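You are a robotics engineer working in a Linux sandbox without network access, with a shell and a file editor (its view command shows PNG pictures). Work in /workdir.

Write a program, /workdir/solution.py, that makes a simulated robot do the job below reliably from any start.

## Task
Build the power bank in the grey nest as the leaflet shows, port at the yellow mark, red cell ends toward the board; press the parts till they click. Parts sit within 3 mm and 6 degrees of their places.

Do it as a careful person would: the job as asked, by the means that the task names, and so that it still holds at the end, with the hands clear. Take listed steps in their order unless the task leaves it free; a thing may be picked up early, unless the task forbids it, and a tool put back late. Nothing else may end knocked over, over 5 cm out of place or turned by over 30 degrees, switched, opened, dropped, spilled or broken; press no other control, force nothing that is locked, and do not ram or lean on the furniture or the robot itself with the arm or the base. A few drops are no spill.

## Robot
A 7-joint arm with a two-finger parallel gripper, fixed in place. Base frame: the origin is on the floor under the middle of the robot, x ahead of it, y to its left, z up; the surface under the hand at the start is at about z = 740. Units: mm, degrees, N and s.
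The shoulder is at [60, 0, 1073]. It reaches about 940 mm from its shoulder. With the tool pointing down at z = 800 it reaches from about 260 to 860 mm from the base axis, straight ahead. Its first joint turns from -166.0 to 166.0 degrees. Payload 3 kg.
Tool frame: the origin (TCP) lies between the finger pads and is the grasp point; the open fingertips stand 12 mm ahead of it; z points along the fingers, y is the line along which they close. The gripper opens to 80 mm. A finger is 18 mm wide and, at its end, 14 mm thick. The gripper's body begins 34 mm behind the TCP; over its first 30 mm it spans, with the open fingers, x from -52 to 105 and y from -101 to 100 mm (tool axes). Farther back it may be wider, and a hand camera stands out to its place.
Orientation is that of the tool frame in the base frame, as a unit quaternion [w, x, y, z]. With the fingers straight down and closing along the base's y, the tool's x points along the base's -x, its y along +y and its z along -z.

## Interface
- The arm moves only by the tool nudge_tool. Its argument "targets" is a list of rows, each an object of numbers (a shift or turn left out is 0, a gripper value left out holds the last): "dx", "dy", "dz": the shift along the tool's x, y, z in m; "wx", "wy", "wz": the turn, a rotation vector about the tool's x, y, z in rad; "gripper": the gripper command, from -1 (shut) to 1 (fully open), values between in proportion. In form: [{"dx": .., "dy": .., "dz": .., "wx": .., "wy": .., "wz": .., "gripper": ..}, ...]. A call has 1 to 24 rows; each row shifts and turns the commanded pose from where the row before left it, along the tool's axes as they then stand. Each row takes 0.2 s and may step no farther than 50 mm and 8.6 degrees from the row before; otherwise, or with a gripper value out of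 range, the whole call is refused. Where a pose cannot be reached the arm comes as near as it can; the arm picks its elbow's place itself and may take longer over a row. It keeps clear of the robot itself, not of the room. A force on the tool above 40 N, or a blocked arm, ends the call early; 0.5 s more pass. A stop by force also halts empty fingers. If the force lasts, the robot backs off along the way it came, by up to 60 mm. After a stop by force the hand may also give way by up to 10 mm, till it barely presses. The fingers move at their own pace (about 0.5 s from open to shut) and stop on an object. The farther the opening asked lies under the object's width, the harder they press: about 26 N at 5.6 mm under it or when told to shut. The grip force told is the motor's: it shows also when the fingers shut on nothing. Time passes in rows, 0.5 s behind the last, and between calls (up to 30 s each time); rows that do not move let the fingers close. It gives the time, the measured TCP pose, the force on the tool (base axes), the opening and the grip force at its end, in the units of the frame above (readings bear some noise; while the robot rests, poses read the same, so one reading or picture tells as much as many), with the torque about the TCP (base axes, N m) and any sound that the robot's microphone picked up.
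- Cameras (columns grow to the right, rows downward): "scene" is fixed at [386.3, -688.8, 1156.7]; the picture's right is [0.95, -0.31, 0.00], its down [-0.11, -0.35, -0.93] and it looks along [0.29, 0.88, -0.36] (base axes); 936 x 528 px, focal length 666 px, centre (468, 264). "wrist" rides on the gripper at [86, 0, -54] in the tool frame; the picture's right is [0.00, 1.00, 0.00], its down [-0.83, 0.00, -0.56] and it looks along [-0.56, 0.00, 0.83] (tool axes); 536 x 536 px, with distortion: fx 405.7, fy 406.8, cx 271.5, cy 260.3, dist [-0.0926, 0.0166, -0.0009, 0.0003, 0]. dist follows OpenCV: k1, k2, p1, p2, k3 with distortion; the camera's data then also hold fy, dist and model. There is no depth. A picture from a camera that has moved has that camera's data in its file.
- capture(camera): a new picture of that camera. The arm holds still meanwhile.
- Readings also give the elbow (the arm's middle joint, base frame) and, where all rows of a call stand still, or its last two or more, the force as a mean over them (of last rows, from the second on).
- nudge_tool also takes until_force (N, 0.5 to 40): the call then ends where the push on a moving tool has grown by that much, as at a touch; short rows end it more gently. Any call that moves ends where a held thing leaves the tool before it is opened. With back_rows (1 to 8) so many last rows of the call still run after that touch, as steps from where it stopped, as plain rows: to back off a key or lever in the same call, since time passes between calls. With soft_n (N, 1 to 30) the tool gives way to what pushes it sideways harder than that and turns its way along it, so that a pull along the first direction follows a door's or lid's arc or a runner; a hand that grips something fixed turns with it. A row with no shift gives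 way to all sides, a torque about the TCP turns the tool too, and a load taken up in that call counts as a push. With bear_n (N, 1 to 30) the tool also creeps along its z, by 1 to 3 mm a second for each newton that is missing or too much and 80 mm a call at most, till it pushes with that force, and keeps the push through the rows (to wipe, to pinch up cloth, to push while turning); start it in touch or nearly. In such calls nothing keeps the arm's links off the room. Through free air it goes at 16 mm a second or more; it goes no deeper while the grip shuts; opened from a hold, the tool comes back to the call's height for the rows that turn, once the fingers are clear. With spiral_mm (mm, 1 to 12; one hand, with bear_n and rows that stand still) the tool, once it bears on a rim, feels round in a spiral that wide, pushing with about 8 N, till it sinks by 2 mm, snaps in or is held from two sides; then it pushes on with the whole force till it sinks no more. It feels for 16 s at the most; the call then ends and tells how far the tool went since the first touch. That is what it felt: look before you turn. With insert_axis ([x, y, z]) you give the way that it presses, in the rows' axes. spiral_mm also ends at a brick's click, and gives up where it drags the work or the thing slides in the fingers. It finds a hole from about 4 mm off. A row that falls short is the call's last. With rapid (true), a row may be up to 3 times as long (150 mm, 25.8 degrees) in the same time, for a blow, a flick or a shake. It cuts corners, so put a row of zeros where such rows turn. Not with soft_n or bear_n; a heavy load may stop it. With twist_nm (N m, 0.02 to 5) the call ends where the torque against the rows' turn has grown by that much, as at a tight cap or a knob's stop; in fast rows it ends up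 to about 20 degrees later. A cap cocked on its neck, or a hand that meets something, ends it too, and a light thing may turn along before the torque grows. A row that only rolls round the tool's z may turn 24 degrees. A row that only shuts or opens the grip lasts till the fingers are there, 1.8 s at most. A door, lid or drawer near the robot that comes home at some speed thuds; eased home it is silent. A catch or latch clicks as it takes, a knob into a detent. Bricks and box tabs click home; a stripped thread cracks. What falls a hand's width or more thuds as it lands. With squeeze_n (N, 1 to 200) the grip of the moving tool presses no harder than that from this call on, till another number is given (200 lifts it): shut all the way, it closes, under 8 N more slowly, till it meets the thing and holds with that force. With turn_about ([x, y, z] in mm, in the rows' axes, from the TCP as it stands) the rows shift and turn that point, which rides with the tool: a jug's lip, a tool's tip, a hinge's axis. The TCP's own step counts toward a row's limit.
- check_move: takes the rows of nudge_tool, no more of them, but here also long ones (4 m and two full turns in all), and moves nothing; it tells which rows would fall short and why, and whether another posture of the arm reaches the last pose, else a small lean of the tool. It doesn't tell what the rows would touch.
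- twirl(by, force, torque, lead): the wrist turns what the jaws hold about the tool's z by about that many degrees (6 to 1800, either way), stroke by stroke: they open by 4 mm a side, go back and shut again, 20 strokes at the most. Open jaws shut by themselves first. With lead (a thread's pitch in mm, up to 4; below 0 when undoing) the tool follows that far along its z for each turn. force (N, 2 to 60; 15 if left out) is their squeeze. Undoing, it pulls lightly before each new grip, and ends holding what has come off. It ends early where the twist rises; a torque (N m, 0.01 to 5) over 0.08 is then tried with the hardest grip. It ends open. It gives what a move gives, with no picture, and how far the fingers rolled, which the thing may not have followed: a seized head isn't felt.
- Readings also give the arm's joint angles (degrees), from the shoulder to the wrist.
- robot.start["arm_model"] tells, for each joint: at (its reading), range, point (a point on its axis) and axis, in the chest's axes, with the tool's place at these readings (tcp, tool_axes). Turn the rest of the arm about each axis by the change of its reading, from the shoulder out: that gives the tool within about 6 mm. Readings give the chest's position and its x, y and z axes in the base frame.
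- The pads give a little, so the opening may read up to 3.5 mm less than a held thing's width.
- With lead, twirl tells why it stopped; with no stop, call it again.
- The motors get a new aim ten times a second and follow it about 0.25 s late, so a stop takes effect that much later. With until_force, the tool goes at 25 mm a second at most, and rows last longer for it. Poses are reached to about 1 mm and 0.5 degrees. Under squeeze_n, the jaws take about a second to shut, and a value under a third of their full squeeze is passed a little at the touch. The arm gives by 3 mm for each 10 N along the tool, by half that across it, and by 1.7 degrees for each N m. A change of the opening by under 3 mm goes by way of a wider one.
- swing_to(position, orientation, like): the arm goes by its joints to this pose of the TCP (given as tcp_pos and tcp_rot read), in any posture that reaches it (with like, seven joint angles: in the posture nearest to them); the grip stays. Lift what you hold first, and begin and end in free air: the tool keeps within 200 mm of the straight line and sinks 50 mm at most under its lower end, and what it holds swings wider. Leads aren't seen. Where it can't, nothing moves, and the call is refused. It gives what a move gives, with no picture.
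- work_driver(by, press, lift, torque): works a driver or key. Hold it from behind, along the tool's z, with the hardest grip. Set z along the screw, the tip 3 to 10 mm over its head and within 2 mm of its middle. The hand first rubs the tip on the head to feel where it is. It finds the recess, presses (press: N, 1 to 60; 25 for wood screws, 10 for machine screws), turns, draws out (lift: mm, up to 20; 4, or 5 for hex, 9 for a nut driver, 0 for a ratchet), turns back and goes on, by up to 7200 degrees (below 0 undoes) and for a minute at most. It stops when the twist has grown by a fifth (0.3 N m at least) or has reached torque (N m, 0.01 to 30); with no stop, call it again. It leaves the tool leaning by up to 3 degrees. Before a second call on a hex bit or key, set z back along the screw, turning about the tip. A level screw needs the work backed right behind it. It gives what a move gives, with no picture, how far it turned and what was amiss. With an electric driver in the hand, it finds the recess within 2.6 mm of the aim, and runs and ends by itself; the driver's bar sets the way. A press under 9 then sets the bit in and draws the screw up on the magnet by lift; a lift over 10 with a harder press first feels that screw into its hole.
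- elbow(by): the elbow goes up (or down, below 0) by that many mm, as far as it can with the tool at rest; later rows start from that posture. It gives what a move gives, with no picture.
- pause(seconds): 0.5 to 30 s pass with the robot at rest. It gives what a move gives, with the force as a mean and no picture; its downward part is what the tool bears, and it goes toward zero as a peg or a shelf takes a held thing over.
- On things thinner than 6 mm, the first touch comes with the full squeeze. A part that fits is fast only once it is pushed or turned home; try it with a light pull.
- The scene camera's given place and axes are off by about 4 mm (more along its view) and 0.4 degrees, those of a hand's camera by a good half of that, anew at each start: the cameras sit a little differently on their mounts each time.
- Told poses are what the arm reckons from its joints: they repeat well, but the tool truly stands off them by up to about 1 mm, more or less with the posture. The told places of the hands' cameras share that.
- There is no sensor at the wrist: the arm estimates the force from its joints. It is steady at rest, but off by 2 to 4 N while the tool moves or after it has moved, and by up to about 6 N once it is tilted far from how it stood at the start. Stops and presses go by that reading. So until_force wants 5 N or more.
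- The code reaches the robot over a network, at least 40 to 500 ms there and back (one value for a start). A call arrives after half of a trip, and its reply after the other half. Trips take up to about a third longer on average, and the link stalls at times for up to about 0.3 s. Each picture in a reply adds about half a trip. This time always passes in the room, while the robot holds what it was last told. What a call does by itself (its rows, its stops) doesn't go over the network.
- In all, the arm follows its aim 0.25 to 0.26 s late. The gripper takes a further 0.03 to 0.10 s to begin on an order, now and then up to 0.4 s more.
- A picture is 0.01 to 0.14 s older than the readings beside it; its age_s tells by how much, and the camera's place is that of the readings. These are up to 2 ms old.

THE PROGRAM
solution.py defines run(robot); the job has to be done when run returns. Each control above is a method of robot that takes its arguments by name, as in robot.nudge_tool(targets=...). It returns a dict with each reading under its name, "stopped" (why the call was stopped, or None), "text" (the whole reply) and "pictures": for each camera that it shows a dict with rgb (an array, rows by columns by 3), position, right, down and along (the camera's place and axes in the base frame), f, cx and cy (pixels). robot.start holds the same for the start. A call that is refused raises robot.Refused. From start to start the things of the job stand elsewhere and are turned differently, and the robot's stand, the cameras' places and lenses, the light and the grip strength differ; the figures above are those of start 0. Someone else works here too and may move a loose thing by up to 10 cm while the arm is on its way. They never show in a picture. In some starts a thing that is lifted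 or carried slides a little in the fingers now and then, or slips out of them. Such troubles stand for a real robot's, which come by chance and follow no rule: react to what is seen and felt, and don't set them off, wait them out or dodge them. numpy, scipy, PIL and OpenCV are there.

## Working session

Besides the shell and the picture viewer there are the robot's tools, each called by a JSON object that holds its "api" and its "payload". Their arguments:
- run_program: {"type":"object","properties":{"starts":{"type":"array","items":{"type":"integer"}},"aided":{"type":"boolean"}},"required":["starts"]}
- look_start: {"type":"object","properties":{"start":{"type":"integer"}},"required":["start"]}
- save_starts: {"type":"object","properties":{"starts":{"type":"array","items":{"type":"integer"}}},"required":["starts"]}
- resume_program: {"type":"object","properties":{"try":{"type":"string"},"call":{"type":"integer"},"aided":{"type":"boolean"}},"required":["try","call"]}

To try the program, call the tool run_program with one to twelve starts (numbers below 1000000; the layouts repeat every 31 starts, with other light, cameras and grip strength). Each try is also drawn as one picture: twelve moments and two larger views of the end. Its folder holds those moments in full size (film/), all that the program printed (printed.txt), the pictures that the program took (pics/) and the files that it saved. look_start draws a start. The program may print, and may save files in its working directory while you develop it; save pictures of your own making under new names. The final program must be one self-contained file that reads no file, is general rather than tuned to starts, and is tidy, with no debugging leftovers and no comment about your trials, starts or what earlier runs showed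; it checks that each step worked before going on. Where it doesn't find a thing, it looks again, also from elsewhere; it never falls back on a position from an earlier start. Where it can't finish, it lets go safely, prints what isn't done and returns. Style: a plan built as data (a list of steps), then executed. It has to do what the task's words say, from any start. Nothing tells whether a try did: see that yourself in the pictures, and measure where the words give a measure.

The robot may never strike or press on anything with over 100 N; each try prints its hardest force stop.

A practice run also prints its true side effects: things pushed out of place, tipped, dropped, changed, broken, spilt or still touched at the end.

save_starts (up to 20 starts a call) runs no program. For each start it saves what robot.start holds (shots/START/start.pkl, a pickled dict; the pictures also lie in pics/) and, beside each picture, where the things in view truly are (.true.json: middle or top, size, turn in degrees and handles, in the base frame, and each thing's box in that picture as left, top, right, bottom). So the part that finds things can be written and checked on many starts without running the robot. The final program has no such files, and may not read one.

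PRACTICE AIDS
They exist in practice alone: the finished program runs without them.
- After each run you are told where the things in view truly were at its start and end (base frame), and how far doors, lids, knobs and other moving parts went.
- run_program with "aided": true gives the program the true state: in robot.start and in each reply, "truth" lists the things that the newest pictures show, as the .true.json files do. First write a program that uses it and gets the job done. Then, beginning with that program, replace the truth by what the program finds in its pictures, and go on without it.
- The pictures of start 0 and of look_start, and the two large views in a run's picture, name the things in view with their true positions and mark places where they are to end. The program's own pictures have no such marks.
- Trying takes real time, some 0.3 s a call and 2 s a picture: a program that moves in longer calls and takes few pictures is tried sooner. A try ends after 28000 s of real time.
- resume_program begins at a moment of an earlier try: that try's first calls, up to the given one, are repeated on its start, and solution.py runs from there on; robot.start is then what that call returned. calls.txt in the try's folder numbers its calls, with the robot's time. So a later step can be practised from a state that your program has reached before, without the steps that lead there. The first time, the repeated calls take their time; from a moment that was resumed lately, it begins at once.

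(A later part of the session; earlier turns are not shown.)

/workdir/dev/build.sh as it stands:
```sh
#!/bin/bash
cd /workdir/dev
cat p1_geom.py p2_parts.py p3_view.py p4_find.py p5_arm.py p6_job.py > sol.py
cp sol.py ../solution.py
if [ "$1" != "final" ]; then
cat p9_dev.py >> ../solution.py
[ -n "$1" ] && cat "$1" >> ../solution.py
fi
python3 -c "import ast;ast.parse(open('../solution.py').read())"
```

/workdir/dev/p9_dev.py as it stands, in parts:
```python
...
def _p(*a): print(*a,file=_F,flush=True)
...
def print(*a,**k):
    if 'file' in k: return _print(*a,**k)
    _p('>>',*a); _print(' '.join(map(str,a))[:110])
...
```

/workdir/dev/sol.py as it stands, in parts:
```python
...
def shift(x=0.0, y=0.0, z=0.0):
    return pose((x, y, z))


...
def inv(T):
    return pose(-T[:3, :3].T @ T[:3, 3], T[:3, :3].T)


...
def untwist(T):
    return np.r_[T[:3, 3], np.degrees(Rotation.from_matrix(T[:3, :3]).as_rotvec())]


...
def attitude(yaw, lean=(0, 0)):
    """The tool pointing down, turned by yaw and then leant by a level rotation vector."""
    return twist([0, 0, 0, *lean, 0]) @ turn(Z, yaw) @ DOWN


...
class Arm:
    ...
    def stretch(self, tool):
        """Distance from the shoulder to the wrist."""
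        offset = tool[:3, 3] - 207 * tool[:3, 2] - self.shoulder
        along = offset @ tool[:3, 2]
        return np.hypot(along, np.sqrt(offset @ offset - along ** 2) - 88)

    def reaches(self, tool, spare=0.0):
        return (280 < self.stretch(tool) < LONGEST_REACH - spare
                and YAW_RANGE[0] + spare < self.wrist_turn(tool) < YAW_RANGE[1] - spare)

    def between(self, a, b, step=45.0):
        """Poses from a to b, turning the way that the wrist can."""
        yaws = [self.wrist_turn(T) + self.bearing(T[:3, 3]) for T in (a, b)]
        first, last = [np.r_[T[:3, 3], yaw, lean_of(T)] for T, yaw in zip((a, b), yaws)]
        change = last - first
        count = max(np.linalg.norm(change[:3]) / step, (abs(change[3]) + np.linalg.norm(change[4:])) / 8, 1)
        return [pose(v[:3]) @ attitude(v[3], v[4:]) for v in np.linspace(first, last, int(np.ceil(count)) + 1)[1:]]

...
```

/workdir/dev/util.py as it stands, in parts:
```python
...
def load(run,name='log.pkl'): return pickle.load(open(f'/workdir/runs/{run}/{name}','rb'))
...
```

```bash
cd /workdir/dev; cat p6_job.py
```

```text
# ---------------------------------------------------------------- the job

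AREAS = {"green": (900, 14000), "purple": (250, 3500), "dark green": (120, 2500), "light blue": (60, 900),
         "orange": (40, 600)}
CARRY_HEIGHT = 34.0
PRESS_FORCE = 30.0


class Retry(Exception):
    """A part is not where or how it should be; it has to be looked for again."""


@dataclass(eq=False)
class Part:
    name: str
    pose: np.ndarray

    @property
    def kind(self):
        return KINDS[self.name]

    @property
    def centre(self):
        return apply(self.pose, self.kind.shape.centre)


def distance(points, obstacles):
    """Least distance of points from the (bodies, pose) in obstacles and from the table."""
    least = points[:, 2].min() - TABLE_Z
    for bodies, T in obstacles:
        local = apply(inv(T), points)
        for body in bodies:
            near = local[((local - body.centre) ** 2).sum(1) < (body.radius + 15) ** 2]
            if len(near):
                least = min(least, (near @ body.planes[:, :3].T + body.planes[:, 3]).max(1).min())
    return least


def bodies_of(shape):
    return [body for body, _ in shape.bodies]


def freedoms(kind, T, axes, spread):
    """The spread for a fit, with a round part's turn about its own axis held."""
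    spread = np.array(spread, float)
    if kind.round_about >= 0:
        spread[3 + np.abs(axes[:3, :3].T @ T[:3, kind.round_about]).argmax()] = 0.1
    return spread


class Job:
    def __init__(self, robot):
        self.arm = Arm(robot)
        self.nest = self.base = self.leaflet = None
        self.loose, self.fitted, self.clutter = [], [], []
        self.held = self.in_hand = None

    # ---- what is known of the table

    def built(self):
        """The nest and the parts in it, as (shape, pose)."""
        return [(NEST, self.nest)] + [(p.kind.shape, p.pose) for p in self.fitted]

    def scenery(self, without=None):
        return self.built() + [(p.kind.shape, p.pose) for p in self.loose if p is not without]

    def obstacles(self, without=None):
        parts = [(p.kind.solids, p.pose) for p in self.fitted + self.loose if p is not without]
        return parts + [(bodies_of(NEST), self.nest)] + self.clutter

    def clear_of_leaflet(self, points):
        if self.leaflet is None:
            return True
        return distance(points[points[:, 2] > TABLE_Z + 6], [(bodies_of(self.leaflet[0]), self.leaflet[1])]) > 6

    def load_points(self, opening):
        points = hand_points(opening)
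        if self.held is not None:
            points = np.vstack([points] + [apply(self.in_hand, b.corners) for b in self.held.kind.solids])
        return points

    # ---- getting about

    def travel(self, goal, opening=None):
        """Lifts, crosses above everything on the table and comes down at goal."""
        arm = self.arm
        points = self.load_points(max(arm.opening, opening or 0))
        roof = max([TABLE_Z + CARRY_HEIGHT] + [apply(p.pose, p.kind.shape.corners)[:, 2].max() + 7
                                               for p in self.fitted])

        def lifted(T):
            return raised(T, max(0, roof - apply(T, points)[:, 2].min()))

        def drawn_in(T, by):
            return pose(-by * unit((T[:3, 3] - arm.shoulder) * [1, 1, 0])) @ T

        start, end = lifted(arm.tool), lifted(goal)
        for out, back in [(0, 0), (70, 0), (0, 70), (70, 70), (150, 150), (240, 240)]:
            stops = [start] + [drawn_in(T, by) for T, by in ((start, out), (end, back)) if by] + [end]
            path = [lifted(T) for a, b in zip(stops, stops[1:]) for T in arm.between(a, b, 20 if self.held else 40)]
            if all(arm.stretch(T) < LONGEST_REACH and self.clear_of_leaflet(apply(T, points)) for T in path[:-1]):
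                break
        if start[2, 3] - arm.tool[2, 3] > 2 and not arm.move(start, 15, still=0):
            raise Retry(arm.stopped)
        if not arm.follow(path + arm.between(end, goal, 15), opening):
            raise Retry(arm.stopped)

    def viewpoint(self, point, range_, turns=(0, 45, -45, 90, -90, 170), tilts=(0, -15, 12)):
        """A free pose from which the camera sees a point in the middle of its picture."""
        points = self.load_points(80)
        for extra in (0, 40, 90, 160):
            for tilt in tilts:
                for angle in turns:
                    R = turn(Z, self.arm.bearing(point) + angle) @ turn(Y, -tilt) @ DOWN
                    tool = pose(point - apply(R @ MOUNT, Z * (range_ + extra))) @ R
                    hand = apply(tool, points)
                    if self.arm.reaches(tool, 10) and hand[:, 2].min() > TABLE_Z + 45 and self.clear_of_leaflet(hand):
                        return tool
        return None

    def overview(self, bearing, radius=470, height=290):
        R = turn(Z, bearing) @ turn(Y, 12) @ DOWN
        self.travel(shift(*self.arm.shoulder[:2], TABLE_Z + height) @ turn(Z, bearing) @ shift(radius)
                    @ turn(Z, -bearing) @ R, 80)
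        return self.arm.look()

    # ---- finding things

    def survey(self):
        """Finds the leaflet, the nest and the parts, and calibrates the camera."""
        views = []
        for bearings, radius in (((-24, -2, 20, 42), 470), ((60, 30, 8, -14, -45), 400)):
            views += [self.overview(b, radius) for b in bearings]
            self.leaflet = find_leaflet(views)
            self.nest = self.find_nest(views)
            if self.nest is not None and self.leaflet is not None:
                break
        if self.nest is None:
            raise Unfinished("the nest was not found")
        close = []
        for range_, angle, tilt in [(230, 170, -10), (200, 90, 0), (200, 0, 15), (220, 0, -25), (200, -85, 0)]:
            tool = self.viewpoint(apply(self.nest, (0, 0, 9)), range_, (angle,), (tilt, tilt / 2, 0))
            if tool is not None:
                self.travel(tool)
                close.append(self.arm.look())
        self.nest, self.arm.camera_error, agrees = calibrate(close + views, self.nest)
        if agrees < 0.5:
            raise Unfinished("the nest could not be measured")
        self.base = self.nest @ SHELL_IN_NEST
        for view in views:
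            self.spot_parts(view, KINDS)
        self.spot_clutter(views)

    def find_nest(self, views):
        best, most = None, 0.0
        for view in views:
            for outline in blobs(view, "yellow", TABLE_Z + 9, 250, 900, [self.leaflet] if self.leaflet else []):
                _, _, axes = np.linalg.svd(outline - outline.mean(0), full_matrices=False)
                for flip in (0, 180):
                    T = (shift(*middle_of(outline), TABLE_Z) @ turn(Z, flip + np.degrees(np.arctan2(*axes[1, ::-1])))
                         @ shift(-76.5))
                    T, agrees = fit([view], NEST, T, (10, 10, 3, 0.2, 0.2, 10), reaches=(12, 8, 5, 3, 2))
                    merit = agrees * match(view, NEST, T, 0.3)[0]
                    if agrees > 0.5 and merit > most:
                        best, most = T, merit
        return None if best is None else shift(*best[:2, 3], TABLE_Z) @ turn(Z, heading(best))

    def spot_clutter(self, views):
        """Notes the low holders, to keep the fingertips off them."""
        hidden = self.scenery() + ([self.leaflet] if self.leaflet else [])
        for view in views:
            for colour in ("white", "black"):
                for outline in blobs(view, colour, TABLE_Z + 7, 700, 7000, hidden):
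                    hull = cv2.convexHull(outline)[:, 0]
                    corners = np.vstack([np.c_[hull, np.full(len(hull), TABLE_Z + z)] for z in (0, 9)])
                    self.clutter.append((solid(corners), np.eye(4)))

    def spot_parts(self, view, names):
        """Adds the parts of these kinds that the view shows and that are not known yet."""
        hidden = self.built()[1:] + ([self.leaflet] if self.leaflet else [])
        for colour in dict.fromkeys(KINDS[name].colour for name in names):
            for outline in blobs(view, colour, TABLE_Z + 10, *AREAS[colour], hidden):
                spot = middle_of(outline)
                if any(np.linalg.norm(p.centre[:2] - spot) < 15 and p.kind.colour == colour for p in self.loose):
                    continue
                guesses = [(name, *self.locate(view, name, spot)) for name in names if KINDS[name].colour == colour]
                name, T, agrees, _ = max(guesses, key=lambda g: g[2] * g[3])
                if agrees > 0.55:
                    self.remember(Part(name, T), agrees, view)

    def locate(self, view, name, spot):
        kind = KINDS[name]
        size = np.linalg.norm(kind.shape.high - kind.shape.low)
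        spread = (10, 10, 2, 1, 1, 15) if name == "cell" else (10, 10, 0.7, 0.2, 0.2, 15)
        yaws = [0] if name == "button" else range(0, 360 if name != "display" else 180, 15)
        return locate(view, kind.shape, kind.rests, spot, 4 + size / 10, self.built(), yaws, spread)

    def remember(self, part, agrees, view):
        same = [p for p in self.loose if np.linalg.norm(p.centre - part.centre) < 15 and p.name == part.name]
        if not same:
            self.loose.append(part)

    def search(self, name, last):
        """Looks for a loose part of a kind: round where it was last seen, then over the whole table."""
        def known():
            return [p for p in self.loose if p.name == name]

        if last is not None and not known():
            for turns in ((0, 45, -45), (90, -90, 170)):
                tool = self.viewpoint(np.array([*last[:2], TABLE_Z]), 300, turns)
                if tool is not None and not known():
                    self.travel(tool, 80)
                    self.spot_parts(self.arm.look(), [name])
        for bearing, radius, height in [(b, r, h) for r, h in ((470, 290), (590, 220), (340, 250))
                                        for b in (-42, -22, -2, 18, 38, 55)]:
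            if not known():
                self.spot_parts(self.overview(bearing, radius, height), [name])
        if not known():
            raise Unfinished(f"no loose {name} was found")
        return min(known(), key=lambda p: np.linalg.norm(p.centre - self.arm.shoulder))

    def measure(self, part, views, reaches=(8, 4, 2)):
        """Refines a loose part's pose; tells whether the newest view still shows it there."""
        frame = part.pose if part.name == "cell" else np.eye(4)
        spread = (5, 5, 2, 0.1, 4, 8) if part.name == "cell" else (5, 5, 0.6, 0.3, 0.3, 8)
        T, agrees = fit(views, part.kind.shape, part.pose, freedoms(part.kind, part.pose, frame, spread),
                        self.scenery(part), frame, reaches)
        if len(views) > 1:
            agrees = fit(views[-1:], part.kind.shape, T, [0.2] * 6, self.scenery(part), reaches=(2,))[1]
        if agrees > 0.5:
            part.pose = T
        return agrees > 0.5

    # ---- choosing how to hold a part

    def grasps(self, part):
        """Ways to take a part, the plainest first: (grip, tool pose, opening on the way in)."""
        options = []
        for number, grip in enumerate(part.kind.grips):
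            point, axis = apply(part.pose, grip.point), part.pose[:3, :3] @ grip.axis
            if abs(axis[2]) > 0.35:
                continue
            for across in (axis, -axis):
                down = unit(across * across[2] - Z)
                level = pose(point, np.c_[np.cross(across, down), across, down])
                twisted = abs(self.arm.wrist_turn(level) - 45) / 60
                options += [(abs(pitch) + 2.5 * abs(roll) + twisted + 0.5 * number * (part.name != "button"),
                             grip, level, pitch, roll)
                            for pitch in range(-52, 53, 4) for roll in (0, 4, -4, 8, -8, 12, -12, 16, -16)]
        others = self.obstacles(part)
        for _, grip, level, pitch, roll in sorted(options, key=lambda o: o[0]):
            tool = level @ turn(X, roll) @ turn(Y, pitch) @ shift(z=grip.bite - TIP)
            if not self.arm.reaches(tool, 6):
                continue
            for room in (12, 7):
                opening = min(80, grip.width + room)
                hand = apply(tool, hand_points(opening))
                if (distance(hand, others) > 2 and distance(hand, [(part.kind.solids, part.pose)]) > 0.5
                        and self.clear_of_leaflet(hand) and distance(hand - 15 * tool[:3, 2], others) > 2):
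                    yield grip, tool, opening
                    break

    def seating(self, step, in_hand, width):
        """How to bring a part held like this to its seat: (its pose there, gap at which to let go), or None."""
        kind = KINDS[step.kind]
        seats = [self.base @ step.seat @ S for S in kind.symmetries]
        tools = [seat @ inv(in_hand) for seat in seats]
        costs = [np.linalg.norm(lean_of(T)) + abs(self.arm.wrist_turn(T) - 80) / 40 for T in tools]
        points, obstacles = hand_points(min(80, width + 4)), self.obstacles()
        for k in np.argsort(costs)[:8]:
            hand = apply(tools[k], points)
            if self.arm.reaches(tools[k], 2) and self.clear_of_leaflet(hand):
                for gap in np.arange(0, kind.gap + 0.1, 0.5):
                    if distance(hand + gap * Z, obstacles) > 0.4:
                        return step.seat @ kind.symmetries[k], gap
        return None

    def direct_grasp(self, part, step):
        for count, (grip, tool, opening) in enumerate(self.grasps(part)):
            if grip.fitting and self.seating(step, self.squared(part, grip, tool), grip.width):
                return grip, tool, opening
            if count > 60:
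                break
        return None

    @staticmethod
    def squared(part, grip, tool):
        """The part's pose in the tool once the pads have centred it and turned it square."""
        T = inv(tool) @ part.pose
        point, axis = apply(T, grip.point), T[:3, :3] @ grip.axis
        swing = np.cross(axis * np.sign(axis[1]), Y)
        return pose(point * [1, 0, 1]) @ twist([0, 0, 0, *np.degrees(swing)]) @ pose(-point) @ T

    # ---- picking

    def pick(self, part, step):
        """Takes a part, by a grasp that lets it be fitted if there is one. Returns the grip."""
        arm = self.arm
        views = []
        for _ in range(5):
            choice = self.direct_grasp(part, step) or next(self.grasps(part), None)
            if choice is None:
                raise Unfinished(f"the {part.name} cannot be reached")
            grip, tool, opening = choice
            hover = raised(tool @ shift(z=-20), 28)
            if views and np.abs(untwist(inv(hover) @ arm.tool)).max() < 8:
                break
            self.travel(hover, opening)
            views = [arm.look()]
            if not self.measure(part, views):
                raise Retry(f"the {part.name} is no longer where it was")
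        for back in (16, 0):
            grasp = self.regrasp(part, grip, tool)
            if not arm.move(grasp @ shift(z=-back), 8, opening=opening, until_force=10):
                arm.move(grasp @ shift(z=-30), 10)
                raise Retry(f"the hand met something at the {part.name}")
            arm.trim(grasp @ shift(z=-back), 0.5)
            views.append(arm.look())
            if not self.measure(part, views, (4, 2)):
                arm.move(grasp @ shift(z=-30), 10)
                raise Retry(f"the {part.name} is no longer where it was")
        self.in_hand = self.as_picked = self.squared(part, grip, arm.tool)
        arm.grip(0)
        if not grip.width - 5 < arm.opening < grip.width + 2.5:
            self.let_go(grip.width + 10)
            raise Retry(f"the fingers closed to {arm.opening} mm on the {part.name}")
        self.loose.remove(part)
        self.held = part
        return grip

    @staticmethod
    def regrasp(part, grip, tool):
        """The same grasp, brought onto the part's newest pose."""
        axis = part.pose[:3, :3] @ grip.axis
        swing = wrap(2 * np.degrees(np.arctan2(axis[1], axis[0]) - np.arctan2(tool[1, 1], tool[0, 1]))) / 2
        swing = swing if part.name != "button" and abs(swing) < 10 else 0
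        R = turn(Z, swing) @ pose(rotation=tool[:3, :3])
        return pose(apply(part.pose, grip.point)) @ R @ shift(z=grip.bite - TIP)

    def let_go(self, opening):
        self.arm.grip(min(80, opening))
        self.held = None
        self.arm.move(raised(self.arm.tool, 25), 8)

    def check_hold(self, view):
        """Measures how the held part sits between the fingers."""
        kind, tool = self.held.kind, view.tool
        expected = tool @ self.as_picked
        others = self.scenery()
        T, agrees = fit([view], kind.shape, expected, freedoms(kind, expected, tool, (0.4, 0.5, 0.4, 1, 3, 1)),
                        others, tool)
        if agrees < 0.45:
            raise Retry(f"the {self.held.name} is not seen in the hand")
        self.in_hand = inv(tool) @ T

    # ---- putting down

    def set_aside(self, step, grip):
        """Puts the held part on a free spot from which it can be taken in a better way."""
        part, arm = self.held, self.arm
        kind = part.kind
        obstacles = self.obstacles()
        radius = np.linalg.norm((kind.shape.high - kind.shape.low)[:2]) / 2 + 30
        ring = np.vstack([lathe(0, 0, [(r, TABLE_Z + 3)], 24) for r in np.arange(5, radius + 8, 8)])
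        spots = [arm.shoulder[:2] + r * np.array([np.cos(a), np.sin(a)])
                 for r in range(400, 721, 40) for a in np.radians(np.arange(-30, 45, 4))]
        spots = sorted((s for s in spots if distance(ring + [*s, 0], obstacles) > 2.5),
                       key=lambda s: np.linalg.norm(s - arm.tool[:2, 3]))
        now = arm.tool @ self.in_hand
        for spot in spots:
            for rest in kind.rests:
                for yaw in heading(now) + np.array([0, 30, -30, 60, -60, 90, -90, 135, -135, 180]):
                    T = shift(*spot, TABLE_Z) @ turn(Z, yaw) @ rest
                    tool = min((T @ S @ inv(self.in_hand) for S in kind.symmetries), key=lambda t: t[2, 2])
                    hand = apply(tool, hand_points(min(80, grip.width + 10)))
                    if (arm.reaches(tool, 12) and distance(hand, obstacles) > 1.5 and self.clear_of_leaflet(hand)
                            and self.direct_grasp(Part(part.name, T), step)):
                        self.travel(raised(tool, 12))
                        arm.move(raised(tool, -1), 2, until_force=6)
                        self.let_go(grip.width + 10)
                        self.loose.append(Part(part.name, T))
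                        return
        raise Unfinished(f"there is no free spot for the {part.name}")

    def measure_build(self, view):
        """Corrects the place of the nest and all in it, as the arm finds it in its present posture."""
        shown = self.built()[-6:] if self.fitted else self.built()
        held = [(self.held.kind.shape, view.tool @ self.in_hand)] if self.held else []
        whole = merged([(shape, inv(self.base) @ T) for shape, T in self.built()])
        T, agrees = fit([view], whole, self.base, (1, 1, 0.5, 0.2, 0.2, 0.5), held, reaches=(5, 3, 2))
        if agrees > 0.4:
            change = T @ inv(self.base)
            self.base, self.nest = T, change @ self.nest
            for part in self.fitted:
                part.pose = change @ part.pose

    def insert(self, step, grip):
        """Lowers the held part into its seat and lets go. Tells whether its hold allowed that."""
        arm = self.arm
        for height in (24, 11):
            plan = self.seating(step, self.in_hand, grip.width)
            if plan is None:
                return False
            seat, gap = plan
            goal = raised(self.base @ seat @ inv(self.in_hand), height + (step.kind == "cell") * 8)
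            if height == 24:
                self.travel(goal)
            elif not arm.move(goal, 6, until_force=8):
                raise Retry(arm.stopped)
            view = arm.look()
            self.check_hold(view)
            self.measure_build(view)
        plan = self.seating(step, self.in_hand, grip.width)
        if plan is None:
            return False
        seat, gap = plan
        goal = self.base @ seat @ inv(self.in_hand)
        arm.trim(raised(goal, 9 + (step.kind == "cell") * 8), 0.25)
        arm.move(raised(goal, gap - (gap == 0) * 3), 1.0, until_force=12)
        view = arm.look()
        part = self.held
        part.pose = self.base @ seat
        self.let_go(grip.width + 5)
        self.fitted.append(part)
        return True

    def press(self, step):
        arm = self.arm
        part = self.fitted[-1]
        for point in step.presses:
            yaw = heading(self.base) + 180
            top = pose(apply(self.base @ step.seat, point)) @ attitude(yaw) @ shift(z=-TIP)
            self.travel(raised(top, 30), 0)
            arm.look()
            arm.move(raised(top, 7), 8, until_force=10)
            arm.trim(raised(top, 7), 0.6)
            arm.move(raised(top, -10), 0.45, until_force=PRESS_FORCE)
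            arm.move(raised(top, 35), 8)
            arm.grip(60)
            arm.look()

    def carry_out(self, step):
        last = None
        for _ in range(8):
            part = self.search(step.kind, last)
            last = part.centre
            try:
                grip = self.pick(part, step)
                self.arm.move(raised(self.arm.tool, 20), 6)
                self.check_hold(self.arm.look())
                if grip.fitting and self.insert(step, grip):
                    self.press(step)
                    return
                self.set_aside(step, grip)
            except Retry as reason:
                print(f"{step.label}: {reason}")
                if self.held and self.arm.opening < 3:
                    self.held = None
                if self.held:
                    raise Unfinished(reason)
                if part in self.loose:
                    self.loose.remove(part)
        raise Unfinished(f"the {step.kind} would not go in")


def run(robot):
    job = Job(robot)
    done = 0
    try:
        job.survey()
        for step in PLAN:
            job.carry_out(step)
            done += 1
    except (Unfinished, Retry, robot.Refused) as reason:
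        print(f"Stopped: {reason}. Not done: {', '.join(step.label for step in PLAN[done:])}.")
```

View /workdir/start0/pics/000_scene.png

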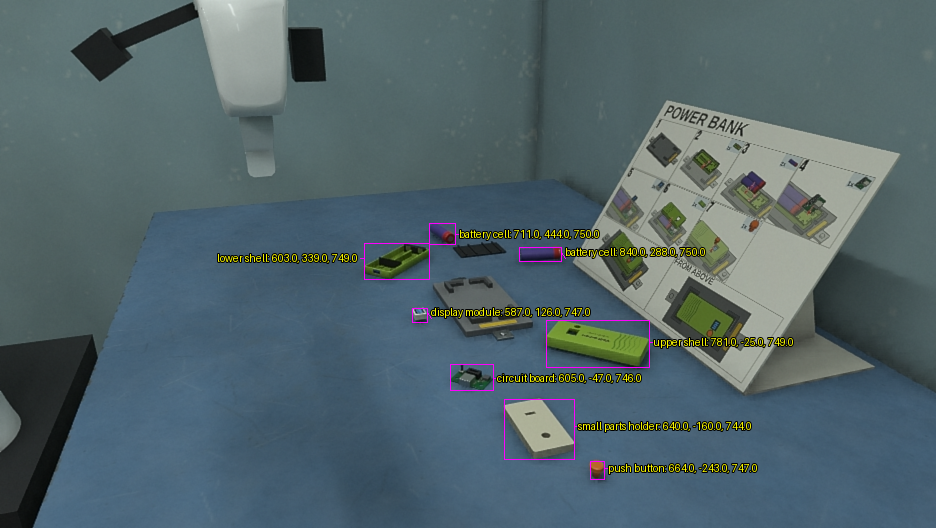

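```bash
cd /workdir; ls; ls runs | tail -40; cat dev/show.py dev/off.py dev/exp_base.py dev/util.py; ls shots | head -40; ls shots/0 shots/0/pics; cat shots/0/pics/*scene*.true.json | head -120
```

```text
dev
pics
runs
shots
solution.py
start0
002_start1
004_start0
005_start1
005_start13
006_start18
007_start1
007_start18
008_start3
009_start1
009_start18
010_start1
011_start18
012_start18
013_start18
014_start18
015_start18
016_start0
016_start12
016_start16
016_start2
016_start4
016_start6
016_start7
016_start9
017_start0
018_start0
018_start18
import sys
from util import *
# show.py run n1,n2,.. [half] [cols] [cx cy]
r=sys.argv[1]; ns=[int(x) for x in sys.argv[2].split(',')]; h=int(sys.argv[3]) if len(sys.argv)>3 else 268; cols=int(sys.argv[4]) if len(sys.argv)>4 else 3
c=(int(sys.argv[5]),int(sys.argv[6])) if len(sys.argv)>6 else (268,268)
P,L=load(r,'dev.pkl'); ims=[]
for n in ns:
    ims.append(crop(P[n][0],c,h,420)); cv2.putText(ims[-1],f'{n}',(5,15),0,.5,(255,255,255))
sheet(ims,cols)
import json,glob,pickle,sys,time
from sol import *
NAMES={'lower shell':'lower shell','battery cell':'cell','circuit board':'board','display module':'display','upper shell':'upper shell','push button':'button'}
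def things(s):
    out={}
    for f in sorted(glob.glob(f'/workdir/shots/{s}/pics/*.true.json')):
        for t in json.load(open(f))['things']: out[(t['name'],tuple(t['centre']))]=t
    return list(out.values())
class R: pass
def job_of(s):
    r=R(); r.start=pickle.load(open(f'/workdir/shots/{s}/start.pkl','rb')); job=Job(r)
    T=things(s); hold=[t for t in T if 'holder' in t['name']]
    for t in T:
        P=shift(*t['centre'])@turn(Z,t['yaw'])
        if t['name'] in NAMES:
            k=KINDS[NAMES[t['name']]]; P=P@pose(-k.shape.centre)
            lo=apply(P,k.shape.corners)[:,2].min()
            if abs(lo-740)<1.2: P=shift(z=740-lo)@P
            job.loose.append(Part(NAMES[t['name']],P))
        elif 'leaf' in t['name']:
            job.leaflet=(Shape([(np.vstack([layer(-1,195,-215,215,0),layer(133,140,-215,215,267)]),WHITE)]),shift(*t['centre'][:2],740)@turn(Z,t['yaw']+90)@shift(-90))
        else:
            a,b,c=np.array(t['size'])/2; job.clutter.append((solid(box(-a,a,-b,b,-c,c+1)),P))
    job.nest=shift(hold[0]['centre'][0]+40,hold[0]['centre'][1]+300,741)@turn(Z,-90) if hold and abs(hold[0]['yaw']+90)<1 else shift(680,-160,741)@turn(Z,-90)
    job.base=job.nest@SHELL_IN_NEST
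    return job
if __name__=='__main__':
  for s in range(31):
    job=job_of(s); out=[]
    for step in PLAN:
        c=[p for p in job.loose if p.name==step.kind]
        if not c: out.append(step.kind+' ?'); continue
        part=min(c,key=lambda p:np.linalg.norm(p.centre-job.arm.shoulder))
        d=job.direct_grasp(part,step); g=d or next(job.grasps(part),None)
        r=np.linalg.norm(part.centre[:2]-[60,0])
        if g is None: out.append(f'{step.kind} r{r:.0f} NONE')
        elif d is None or np.linalg.norm(lean_of(g[1]))>1: out.append(f"{step.kind} r{r:.0f} {'direct' if d else 'fetch'} lean {np.linalg.norm(lean_of(g[1])):.0f}")
        job.loose.remove(part); job.fitted.append(Part(part.name,job.base@step.seat))
    print(s,out,flush=True)

def resumed(robot,nest,cam,n):
    job=Job.__new__(Job); arm=job.arm=Arm.__new__(Arm)
    arm.robot=robot; arm.shoulder=np.array([60,0,1073.]); arm.camera_error=twist(np.array(cam,float)); arm.bias=np.zeros(3); arm.clicks=0
    arm.note(robot.pause(seconds=0.5)); arm.look()
    job.nest=shift(*nest[:3])@turn(Z,nest[3]); job.base=job.nest@SHELL_IN_NEST; job.leaflet=None
    job.loose=[]; job.clutter=[]; job.held=job.in_hand=None
    job.fitted=[Part(s.kind,job.base@s.seat) for s in PLAN[:n]]
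    return job
def truth(job,tag=''):
    r=job.arm.robot.capture(camera='wrist'); job.arm.view_of(r['pictures']['wrist'])
    print('TRUTH',tag,[(t['name'][:7],t.get('centre'),t.get('foot_top_z'),t.get('tilt')) for t in r.get('truth',[]) if 'leaf' not in t['name'] and 'rest' not in t['name'] and 'holder' not in t['name']],flush=True)
def poke(job,pt,force=38,depth=16,yaw=180):
    arm=job.arm
    top=pose(apply(job.base,pt))@attitude(heading(job.base)+yaw)@shift(z=-TIP)
    job.travel(raised(top,12),0); arm.move(raised(top,4),8); arm.trim(raised(top,4),0.6)
    arm.move(raised(top,-depth),1.0,until_force=force,still=2)
    print('POKE',pt,'tipz',round(apply(inv(job.base)@arm.tool,(0,0,TIP))[2],2),arm.force,arm.reply.get('heard'),flush=True)
    if arm.reply.get('heard'): print(arm.reply['text'])
    arm.move(raised(top,14),8)
def curve(job,pt,yaw=180,step=0.7,n=22,start=5):
    arm=job.arm
    top=pose(apply(job.base,pt))@attitude(heading(job.base)+yaw)@shift(z=-TIP)
    job.travel(raised(top,start+6),0); arm.look(); arm.move(raised(top,start),8); arm.trim(raised(top,start),0.6)
    for i in range(n):
        arm.note(arm.robot.nudge_tool(targets=[{'dz':step/1000},{'dz':0},{'dz':0}]))
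        print('CURVE',i,np.round(apply(inv(job.base)@arm.tool,(0,0,TIP)),2),arm.reply['mean force'],arm.reply.get('heard'),flush=True)
        if arm.force[2]>30: break
    arm.move(raised(top,25),8)
def pushtest(job,pt,step,depth=11,comp=0,yaw=180,**o):
    arm=job.arm
    top=pose(apply(job.base,pt))@attitude(heading(job.base)+yaw)@shift(z=-TIP)
    job.travel(raised(top,11),0); arm.look(); arm.move(raised(top,4),8); arm.trim(raised(top,4),0.6)
    if 'bear_n' in o: arm.follow([],still=15,**o)
    else: arm.move(shift(-comp)@raised(top,-depth),step,**o)
    print('PUSH',np.round(apply(inv(job.base)@arm.tool,(0,0,TIP)),2),arm.force,arm.reply.get('heard'),flush=True)
    arm.move(raised(arm.tool,30),8)
import cv2,numpy as np,pickle
def load(run,name='log.pkl'): return pickle.load(open(f'/workdir/runs/{run}/{name}','rb'))
def proj(p,X):
    X=np.atleast_2d(X)-p['position']; c=np.stack([X@p['right'],X@p['down'],X@p['along']],-1)
    x=c[:,0]/c[:,2]; y=c[:,1]/c[:,2]; k1,k2,p1,p2,k3=p.get('dist',np.zeros(5)); r=x*x+y*y; s=1+k1*r+k2*r*r+k3*r**3
    return np.stack([p['f']*(x*s+2*p1*x*y+p2*(r+2*x*x))+p['cx'],p.get('fy',p['f'])*(y*s+p1*(r+2*y*y)+2*p2*x*y)+p['cy']],-1)
def crop(p,c,h,size,gamma=0.7):
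    u,v=c
    M=np.array([[size/(2*h),0,-(u-h)*size/(2*h)],[0,size/(2*h),-(v-h)*size/(2*h)]])
    im=cv2.warpAffine(p['rgb'][:,:,::-1],M,(size,size),flags=cv2.INTER_CUBIC)
    return (255*(im/255.)**gamma).astype(np.uint8)
def sheet(ims,cols,name='a'):
    ims=list(ims)
    while len(ims)%cols: ims.append(np.zeros_like(ims[0]))
    cv2.imwrite(f'/workdir/dev/{name}.png',np.vstack([np.hstack(ims[i:i+cols]) for i in range(0,len(ims),cols)]))
def rect(p,c,yaw,z,hx,hy,s,grid=5,gamma=0.7):
    xs=np.arange(-hx,hx,1/s); ys=np.arange(hy,-hy,-1/s); X,Y=np.meshgrid(xs,ys); a=np.radians(yaw)
    P=np.stack([c[0]+X*np.cos(a)-Y*np.sin(a),c[1]+X*np.sin(a)+Y*np.cos(a),np.full_like(X,z)],-1).reshape(-1,3)
    uv=proj(p,P).reshape(*X.shape,2).astype(np.float32)
    im=cv2.remap(np.ascontiguousarray(p['rgb'][:,:,::-1]),uv[...,0],uv[...,1],cv2.INTER_CUBIC); im=(255*(im/255.)**gamma).astype(np.uint8)
    ov=im.copy()
    for x in range(-int(hx//grid)*grid,int(hx),grid):
        cv2.line(ov,(int((x+hx)*s),0),(int((x+hx)*s),9999),(255,255,255),1)
        if x%(2*grid)==0: cv2.putText(im,str(x),(int((x+hx)*s)-8,12),0,0.4,(0,255,255),1)
    for y in range(-int(hy//grid)*grid,int(hy),grid):
        cv2.line(ov,(0,int((hy-y)*s)),(9999,int((hy-y)*s)),(255,255,255),1)
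        if y%(2*grid)==0: cv2.putText(im,str(y),(2,int((hy-y)*s)+4),0,0.4,(0,255,255),1)
    return cv2.addWeighted(im,0.8,ov,0.2,0)
0
1
10
11
12
13
14
15
16
17
18
19
2
20
21
22
23
24
25
26
27
28
29
3
30
4
5
6
7
8
9
shots/0:
pics
start.pkl

shots/0/pics:
000_scene.json
000_scene.png
000_scene.true.json
000_wrist.json
000_wrist.png
000_wrist.true.json
{"time_s": 0.0, "things": [{"name": "lower shell", "centre": [603.0, 339.0, 749.0], "size": [120.0, 53.0, 18.0], "yaw": -137.0, "tilt": 0, "foot_top_z": [740.0, 758.0], "box": [364, 243, 429, 279]}, {"name": "circuit board", "centre": [605.0, -47.0, 746.0], "size": [31.0, 44.0, 12.0], "yaw": -137.0, "tilt": 0, "foot_top_z": [740.0, 752.0], "box": [450, 364, 493, 390]}, {"name": "battery cell", "centre": [840.0, 288.0, 750.0], "size": [70.0, 21.0, 21.0], "yaw": -11.0, "tilt": 0, "foot_top_z": [740.0, 761.0], "box": [519, 247, 561, 261]}, {"name": "battery cell", "centre": [711.0, 444.0, 750.0], "size": [70.0, 21.0, 21.0], "yaw": -80.0, "tilt": 0, "foot_top_z": [740.0, 761.0], "box": [429, 223, 455, 244]}, {"name": "display module", "centre": [587.0, 126.0, 747.0], "size": [16.0, 20.0, 14.0], "yaw": -2.0, "tilt": 0, "foot_top_z": [740.0, 754.0], "box": [412, 308, 427, 322]}, {"name": "upper shell", "centre": [781.0, -25.0, 749.0], "size": [120.0, 53.0, 18.0], "yaw": 136.0, "tilt": 0, "foot_top_z": [740.0, 758.0], "box": [546, 320, 649, 367]}, {"name": "push button", "centre": [664.0, -243.0, 747.0], "size": [13.0, 13.0, 14.0], "yaw": 67.0, "tilt": 0, "foot_top_z": [740.0, 754.0], "box": [590, 461, 604, 479]}, {"name": "small parts holder", "centre": [640.0, -160.0, 744.0], "size": [84.0, 44.0, 9.0], "yaw": -90.0, "tilt": 0, "foot_top_z": [740.0, 749.0], "box": [504, 399, 574, 459]}]}
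```

```bash
cd /workdir/dev; export OMP_NUM_THREADS=1 OPENBLAS_NUM_THREADS=1; python3 - <<'E'
import json,glob,collections
Z=collections.defaultdict(collections.Counter); P=[]
for s in range(31):
    for f in glob.glob(f'/workdir/shots/{s}/pics/*scene.true.json'):
        for t in json.load(open(f))['things']:
            Z[t['name']][(tuple(t['foot_top_z']),t['tilt'])]+=1
            if 'leaf' not in t['name']: P.append(t['centre'][:2])
for k,v in Z.items(): print(k,dict(v))
import numpy as np; P=np.array(P); print(P.min(0),P.max(0))
E
grep -h " insert " ../runs/016_start*/log.txt | grep -v "force': 8" | cut -c1-190 | grep until | head -40; ls ../runs/016_start0; sed -n 1,200p ../runs/016_start0/log.txt | grep -v PIC | sed -n 1,30p | cut -c1-220
```

```text
lower shell {((740.0, 758.0), 0): 31}
circuit board {((740.0, 752.0), 0): 31}
battery cell {((740.0, 761.0), 0): 49, ((739.0, 766.0), 9): 1, ((743.0, 766.0), 3): 5, ((737.0, 764.0), 73): 1, ((738.0, 763.0), 79): 1, ((739.0, 762.0), 172): 1, ((736.0, 765.0), 128): 1, ((739.0, 762.0), 173): 1, ((736.0, 765.0), 118): 1, ((736.0, 765.0), 38): 1}
display module {((740.0, 754.0), 0): 31}
upper shell {((740.0, 758.0), 0): 31}
push button {((740.0, 754.0), 0): 31}
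small parts holder {((740.0, 749.0), 0): 20}
cell rest {((740.0, 747.0), 0): 3}
[ 460. -366.] [888. 519.]
  t90.4 insert n13 at [681.3, 140.7, 765.5] err [0.5, 0.1, 3.8, -0.1, -0.0, -0.1] F [1.0, 1.9, 7.7] op 52.2 gf 26.2 {'until_force': 12}
  t155.9 insert n12 at [693.8, 154.4, 782.1] err [0.6, -0.3, 1.9, -0.0, -0.1, 0.2] F [1.0, 0.0, 2.6] op 69.5 gf 26.2 {'until_force': 12}
  t234.6 insert n12 at [668.7, 155.2, 782.8] err [0.3, 0.6, 2.3, -0.2, -0.3, -0.4] F [-0.1, 0.8, 4.8] op 69.5 gf 26.3 {'until_force': 12}
  t297.4 insert n7 at [679.6, 93.7, 774.9] err [-0.5, 0.1, 0.0, -0.4, 0.0, -0.0] F [0.8, -0.8, 1.7] op 13.0 gf 26.4 {'until_force': 12}
  t367.1 insert n9 at [680.8, 107.8, 783.3] err [0.3, 0.1, 2.6, -0.1, -0.3, 0.1] F [0.5, -0.6, 6.3] op 19.0 gf 25.9 {'until_force': 12}
  t434.9 insert n12 at [680.9, 140.3, 779.6] err [0.3, 0.1, 4.2, 0.1, 0.2, 0.1] F [-1.0, 0.5, 6.8] op 52.2 gf 26.2 {'until_force': 12}
  t509.0 insert n8 at [665.2, 109.2, 790.7] err [0.3, -0.1, -0.0, 0.0, 0.1, 0.2] F [0.7, 0.8, 1.5] op 11.5 gf 25.9 {'until_force': 12}
  t70.4 insert n12 at [678.8, 140.5, 765.6] err [0.2, -0.0, 3.7, 0.0, 0.1, 0.2] F [-3.7, -1.6, 7.4] op 52.1 gf 39.4 {'until_force': 12}
  t71.5 insert n12 at [679.6, 139.3, 766.1] err [0.5, -0.2, 3.8, 0.0, -0.1, 0.1] F [0.1, -1.4, 7.8] op 52.1 gf 36.1 {'until_force': 12}
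  t125.2 insert n12 at [691.2, 154.4, 782.4] err [-0.3, 0.5, 2.1, -0.0, -0.3, 0.0] F [1.6, -0.2, 3.3] op 69.3 gf 36.0 {'until_force': 12}
  t210.8 insert n11 at [666.4, 155.0, 781.8] err [0.4, 0.4, 1.0, 0.2, 0.1, 0.1] F [0.5, -1.9, 2.9] op 69.3 gf 36.1 {'until_force': 12}
  t268.3 insert n6 at [678.3, 92.2, 774.9] err [-0.8, -0.5, -0.6, 0.1, -0.1, -0.0] F [1.0, -1.9, -0.7] op 12.8 gf 36.7 {'until_force': 12}
  t322.7 insert n9 at [678.6, 107.0, 784.6] err [0.3, 0.5, 3.2, -0.1, -0.2, -0.3] F [-0.3, 0.7, 5.2] op 18.9 gf 36.1 {'until_force': 12}
  t380.9 insert n12 at [679.6, 138.8, 779.2] err [1.1, 0.3, 4.1, 0.0, 0.6, 0.3] F [-1.6, 0.2, 8.1] op 52.3 gf 35.7 {'until_force': 12}
  t434.3 insert n9 at [662.5, 106.8, 791.2] err [0.3, 0.2, 0.5, -0.1, -0.2, 0.1] F [-0.5, 0.0, 3.2] op 11.3 gf 36.0 {'until_force': 12}
  t63.4 insert n13 at [679.5, 39.6, 766.0] err [0.7, 0.3, 3.6, -0.1, 0.0, 0.2] F [-1.5, 0.0, 5.9] op 52.0 gf 38.3 {'until_force': 12}
  t125.9 insert n12 at [692.8, 54.2, 782.0] err [1.0, 0.1, 1.6, -0.1, 0.0, 0.0] F [-1.9, 1.2, 3.9] op 69.4 gf 37.7 {'until_force': 12}
  t75.4 insert n12 at [730.7, 189.9, 765.4] err [0.1, -0.3, 3.7, -0.0, -0.1, -0.1] F [-1.5, 0.4, 6.1] op 52.2 gf 27.2 {'until_force': 12}
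  t133.3 insert n12 at [744.0, 205.5, 782.3] err [0.1, 0.3, 2.1, 0.0, -0.1, -0.1] F [-1.4, 0.6, 5.3] op 69.5 gf 26.7 {'until_force': 12}
  t86.4 insert n12 at [681.5, 140.5, 766.8] err [0.5, 0.4, 3.5, 0.2, 0.0, 0.1] F [-1.3, 1.0, 6.8] op 52.3 gf 21.7 {'until_force': 12}
  t78.7 insert n12 at [681.7, 173.1, 766.4] err [0.3, -0.0, 4.2, 0.0, -0.0, -0.2] F [-0.6, 0.1, 8.9] op 52.2 gf 20.2 {'until_force': 12}
  t141.5 insert n11 at [694.8, 203.5, 782.4] err [0.4, 0.3, 1.3, -0.1, 0.2, 0.1] F [-2.3, 1.2, 2.4] op 69.5 gf 20.7 {'until_force': 12}
  t81.8 insert n13 at [681.1, -160.8, 767.7] err [0.6, -0.4, 3.7, 0.0, 0.0, 0.2] F [-2.4, 1.1, 9.1] op 52.0 gf 43.7 {'until_force': 12}
  t138.8 insert n12 at [693.4, -146.0, 782.8] err [0.1, -0.2, 1.3, -0.2, -0.2, 0.1] F [-1.8, 0.2, 5.9] op 69.1 gf 44.1 {'until_force': 12}
  t190.8 insert n12 at [667.4, -146.1, 783.5] err [0.2, 0.1, 1.4, 0.1, 0.0, -0.1] F [-2.0, -0.1, 4.3] op 69.1 gf 43.9 {'until_force': 12}
  t247.5 insert n5 at [679.8, -209.5, 777.9] err [-0.2, -0.2, 0.5, 0.1, 0.3, -0.1] F [-2.0, -0.3, 1.5] op 12.6 gf 43.8 {'until_force': 12}
  t317.6 insert n9 at [679.4, -193.8, 783.8] err [0.1, 0.2, 2.3, -0.2, -0.2, -0.0] F [-1.8, 0.4, 6.6] op 18.7 gf 43.5 {'until_force': 12}
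  t372.0 insert n12 at [679.7, -160.9, 780.9] err [0.6, -0.2, 4.9, -0.1, 0.2, -0.2] F [-2.0, 1.5, 4.2] op 52.0 gf 44.1 {'until_force': 12}
  t449.1 insert n9 at [663.3, -192.3, 793.7] err [-0.2, 0.1, 0.1, -0.1, 0.0, -0.2] F [-1.2, 1.0, 2.3] op 11.4 gf 44.0 {'until_force': 12}
calls.txt
dev.pkl
film
film.png
log.txt
pics
printed.txt
solution.py
truth.pkl
  t2.6 travel n6 at [489.1, -190.8, 1029.8] err [-0.3, 0.2, -0.2, -0.2, 0.0, -0.0] F [2.1, 0.2, 0.3] op 80.0 gf 0.1  J [-24.3, -4.0, 0.3, 127.6, -0.2, 68.3, 0.0]
  t6.0 travel n6 at [529.4, -16.4, 1031.1] err [-0.3, -0.2, 1.1, 0.2, 0.2, -0.1] F [0.4, -0.4, 0.8] op 80.0 gf 0.0  J [-12.8, -4.0, 10.5, 127.2, 1.1, 69.0, -0.9]
  t9.3 travel n6 at [501.8, 160.8, 1029.1] err [0.2, -0.1, -0.9, -0.3, -0.3, -0.2] F [1.2, -0.1, 0.1] op 80.0 gf 0.1  J [-1.2, -4.3, 21.0, 127.6, 1.2, 68.3, -0.9]
  t12.7 travel n6 at [408.3, 313.8, 1030.1] err [-1.0, -0.9, 0.1, 0.0, 0.1, 0.1] F [1.0, -0.1, -0.3] op 80.0 gf 0.1  J [10.1, -4.9, 31.3, 127.7, 2.5, 68.5, -2.1]
  t20.4 travel n22 at [701.4, 142.5, 888.7] err [0.6, 1.7, -1.1, -0.0, 0.0, 0.3] F [-0.7, 0.4, 1.1] op 80.0 gf 0.0  J [-13.1, 31.1, 26.9, 110.2, -26.6, 34.2, -152.6]
  t25.1 travel n13 at [686.7, 113.9, 859.5] err [-0.5, -0.0, 0.0, -0.2, 0.3, 0.2] F [0.9, 0.7, 0.6] op 80.0 gf 0.1  J [-2.6, 32.0, 13.7, 107.3, -11.0, 42.3, -85.4]
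  t30.3 travel n15 at [629.2, 128.2, 848.8] err [0.8, 0.3, -0.0, 0.1, -0.0, -0.0] F [-0.6, 0.5, 1.0] op 80.0 gf 0.1  J [15.9, 22.8, -2.7, 130.7, 4.7, 11.5, -3.5]
  t33.9 travel n7 at [699.9, 144.3, 880.2] err [-0.4, 0.1, -0.0, 0.0, -0.2, 0.1] F [2.0, -0.8, 0.1] op 80.0 gf 0.0  J [15.2, 47.5, -3.6, 72.6, 2.4, 84.8, -1.4]
  t39.1 travel n15 at [673.4, 164.9, 859.8] err [0.1, -0.5, 0.3, -0.0, 0.2, -0.2] F [2.2, 0.3, 0.4] op 80.0 gf 0.0  J [33.5, 32.5, -19.6, 107.8, 15.4, 42.5, 77.7]
CAL [680.97, 140.37, 740.61] yaw -90.04 tilt 0.1 [-0.35  0.19 -3.25 -0.19  0.05 -0.23] 0.76
SURVEY 
   upper shell [781.55, -25.44, 739.65] yaw 135.65 tilt 0.1 
   board [605.56, -46.59, 740.08] yaw -136.54 tilt 0.0 
   button [664.31, -243.01, 739.81] yaw 49.72 tilt 0.0 
   display [587.54, 125.64, 740.76] yaw -2.62 tilt 0.2 
   lower shell [604.4, 339.31, 740.57] yaw -136.92 tilt 0.0 
   cell [842.37, 288.69, 749.38] yaw -10.72 tilt 0.6 
   cell [717.73, 448.09, 745.02] yaw -77.99 tilt 1.8 
   leaflet ('[884.48, 41.84, 740.0] yaw 0.30 tilt 0.0', array([  -1.        , -224.59947077,    0.        ]), array([195.        , 211.42652485, 267.        ])) clutter [[641.0, -160.0], [558.0, -559.0], [641.0, -161.0],
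  t48.1 travel n16 at [603.7, 339.7, 803.9] err [-0.7, 0.4, -0.7, -0.3, -0.2, 0.1] F [0.5, 0.6, 0.7] op 65.0 gf 0.1  J [26.9, 38.0, 5.3, 106.0, -6.0, 36.3, -7.2]
    fit measure lower shell q 0.95 d [-0.12 -0.1  -0.61 -0.02  0.01  0.06] -> [604.28, 339.21, 739.97] yaw -136.86 tilt 0.1
  t51.6 pick n4 at [604.8, 339.5, 772.3] err [0.5, 0.3, 0.3, -0.1, 0.2, -0.1] F [0.0, 0.0, 0.2] op 65.0 gf 0.0 {'until_force': 10}
  t53.3 trim n1 at [603.7, 339.4, 771.8] err [-0.6, 0.2, -0.2, 0.2, -0.1, -0.1] F [0.1, 0.3, 0.4] op 65.0 gf 0.0 
  t55.0 trim n1 at [605.0, 338.9, 772.2] err [0.7, -0.3, 0.2, 0.2, -0.1, -0.1] F [0.1, 1.3, 0.2] op 65.0 gf 0.1 
  t56.8 trim n1 at [603.8, 339.4, 771.9] err [-0.5, 0.2, -0.1, -0.4, 0.1, -0.1] F [0.9, -0.2, 0.1] op 65.0 gf 0.1 
  t58.5 trim n1 at [603.8, 339.3, 772.0] err [-0.5, 0.1, 0.0, 0.2, -0.1, 0.5] F [0.6, 0.4, -0.2] op 65.0 gf 0.0 
  t60.2 trim n1 at [604.8, 339.0, 772.1] err [0.5, -0.2, 0.1, -0.2, 0.1, -0.1] F [0.2, 0.9, 0.7] op 65.0 gf 0.0 
    fit measure lower shell q 0.94 d [ 0.08  0.04  0.19 -0.    0.05  0.01] -> [604.35, 339.25, 740.15] yaw -136.85 tilt 0.1
  t63.1 pick n3 at [604.3, 338.8, 756.5] err [-0.1, -0.5, 0.4, 0.1, -0.1, -0.1] F [1.2, 0.1, 1.8] op 65.0 gf 0.0 {'until_force': 10}
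  t64.9 trim n1 at [604.6, 340.0, 755.2] err [0.2, 0.7, -0.9, 0.1, -0.1, -0.1] F [0.9, 0.0, 0.9] op 65.0 gf 0.0 
```

```bash
cd /workdir/dev; python3 - <<'E'
import pickle
s=pickle.load(open('/workdir/shots/0/start.pkl','rb'))
print({k:v for k,v in s.items() if k not in('pictures','text')})
E
cat > exp2.py <<'E'

def run(robot):
    arm=Arm(robot)
    def rows(poses):
        out=[]
        for a,b in zip([arm.tool]+poses,poses):
            v=untwist(inv(a)@b); out.append(dict(zip(("dx","dy","dz","wx","wy","wz"),map(float,np.r_[v[:3]/1000,np.radians(v[3:])]))))
        return out
    import itertools
    n=0
    for r,yaw,lean in itertools.product((420,560,700),(0,90,180),((0,-55),(0,55),(55,0),(-55,0),(0,35))):
        T=shift(60+r,0,775)@attitude(yaw,lean)
        P=arm.between(arm.tool,T); k=max(1,len(P)//6); P=P[::-1][::k][::-1]
        rep=robot.check_move(targets=rows(P))
        if n<2: _p(rep)
        n+=1
        _p(r,yaw,lean,arm.reaches(T),round(arm.stretch(T)),rep['text'][:200].replace('\n',' '))
E
./build.sh exp2.py
```

```text
{'stopped': None, 'time_s': 0.0, 'tcp_pos': [397.4, -167.8, 1054.4], 'tcp_rot': [0.0, 0.001, 1.0, 0.0], 'force': [0.0, 0.0, 0.0], 'torque': [0.0, 0.0, 0.0], 'opening': 80.0, 'gripper_force': 0.1, 'joint angles': [-22.9, -29.4, -3.4, 150.4, -1.9, 58.9, -24.8], 'elbow': [-19.0, 28.0, 1389.0], 'chest position': [0.0, 0.2, 1073.1], 'chest axes': [[1.0, 0.0, 0.0], [0.0, 1.0, 0.0], [0.0, 0.0, 1.0]], 'arm_model': {'at': [-22.87, -29.36, -3.43, 150.38, -1.91, 58.94, -24.78], 'range': [[-164.0, 164.0], [-99.0, 99.0], [-164.0, 164.0], [6.0, 174.0], [-164.0, 164.0], [-33.0, 179.0], [-209.0, 119.0]], 'point': [[60.0, 0.0, 0.0], [60.0, 0.0, 0.0], [-82.8, 60.2, 275.4], [-18.6, 27.8, 315.8], [317.4, -130.9, 188.4], [317.4, -130.9, 188.4], [397.3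, -167.8, 81.4]], 'axis': [[0.0, 0.0, 1.0], [0.3887, 0.9214, 0.0], [-0.4518, 0.1906, 0.8715], [0.436, 0.8995, 0.0293], [0.7774, -0.36, -0.5158], [0.4206, 0.9072, 0.0007], [0.0005, 0.0006, -1.0]], 'slides': [False, False, False, False, False, False, False], 'tcp': [397.3, -167.8, -18.6], 'tool_axes': [[-1.0, 0.0016, -0.0005], [0.0016, 1.0, 0.0006], [0.0005, 0.0006, -1.0]]}}
```

{"api": "run_program", "payload": {"starts": [0], "aided": true}}

```text
start 0: the program ran to its end; ended at 19 s after 45 calls; force stops 0; side effects: none; picture: runs/019_start0/film.png
truly, at the start (base frame, mm): lower shell middle [603.0, 339.0, 749.0], turned -137.0 degrees; circuit board middle [605.0, -47.0, 746.0], turned -137.0 degrees; battery cell middle [840.0, 288.0, 750.0], turned -11.0 degrees; battery cell middle [711.0, 444.0, 750.0], turned -80.0 degrees; display module middle [587.0, 126.0, 747.0], turned -2.0 degrees; upper shell middle [781.0, -25.0, 749.0], turned 136.0 degrees; push button middle [664.0, -243.0, 747.0], turned 67.0 degrees; small parts holder middle [640.0, -160.0, 744.0], turned -90.0 degrees
truly, at the end (base frame, mm): lower shell middle [603.0, 339.0, 749.0], turned -137.0 degrees; circuit board middle [605.0, -47.0, 746.0], turned -137.0 degrees; battery cell middle [840.0, 288.0, 750.0], turned -11.0 degrees; battery cell middle [711.0, 444.0, 750.0], turned -80.0 degrees; display module middle [587.0, 126.0, 747.0], turned -2.0 degrees; upper shell middle [781.0, -25.0, 749.0], turned 136.0 degrees; push button middle [664.0, -243.0, 747.0], turned 67.0 degrees; small parts holder middle [640.0, -160.0, 744.0], turned -90.0 degrees
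```

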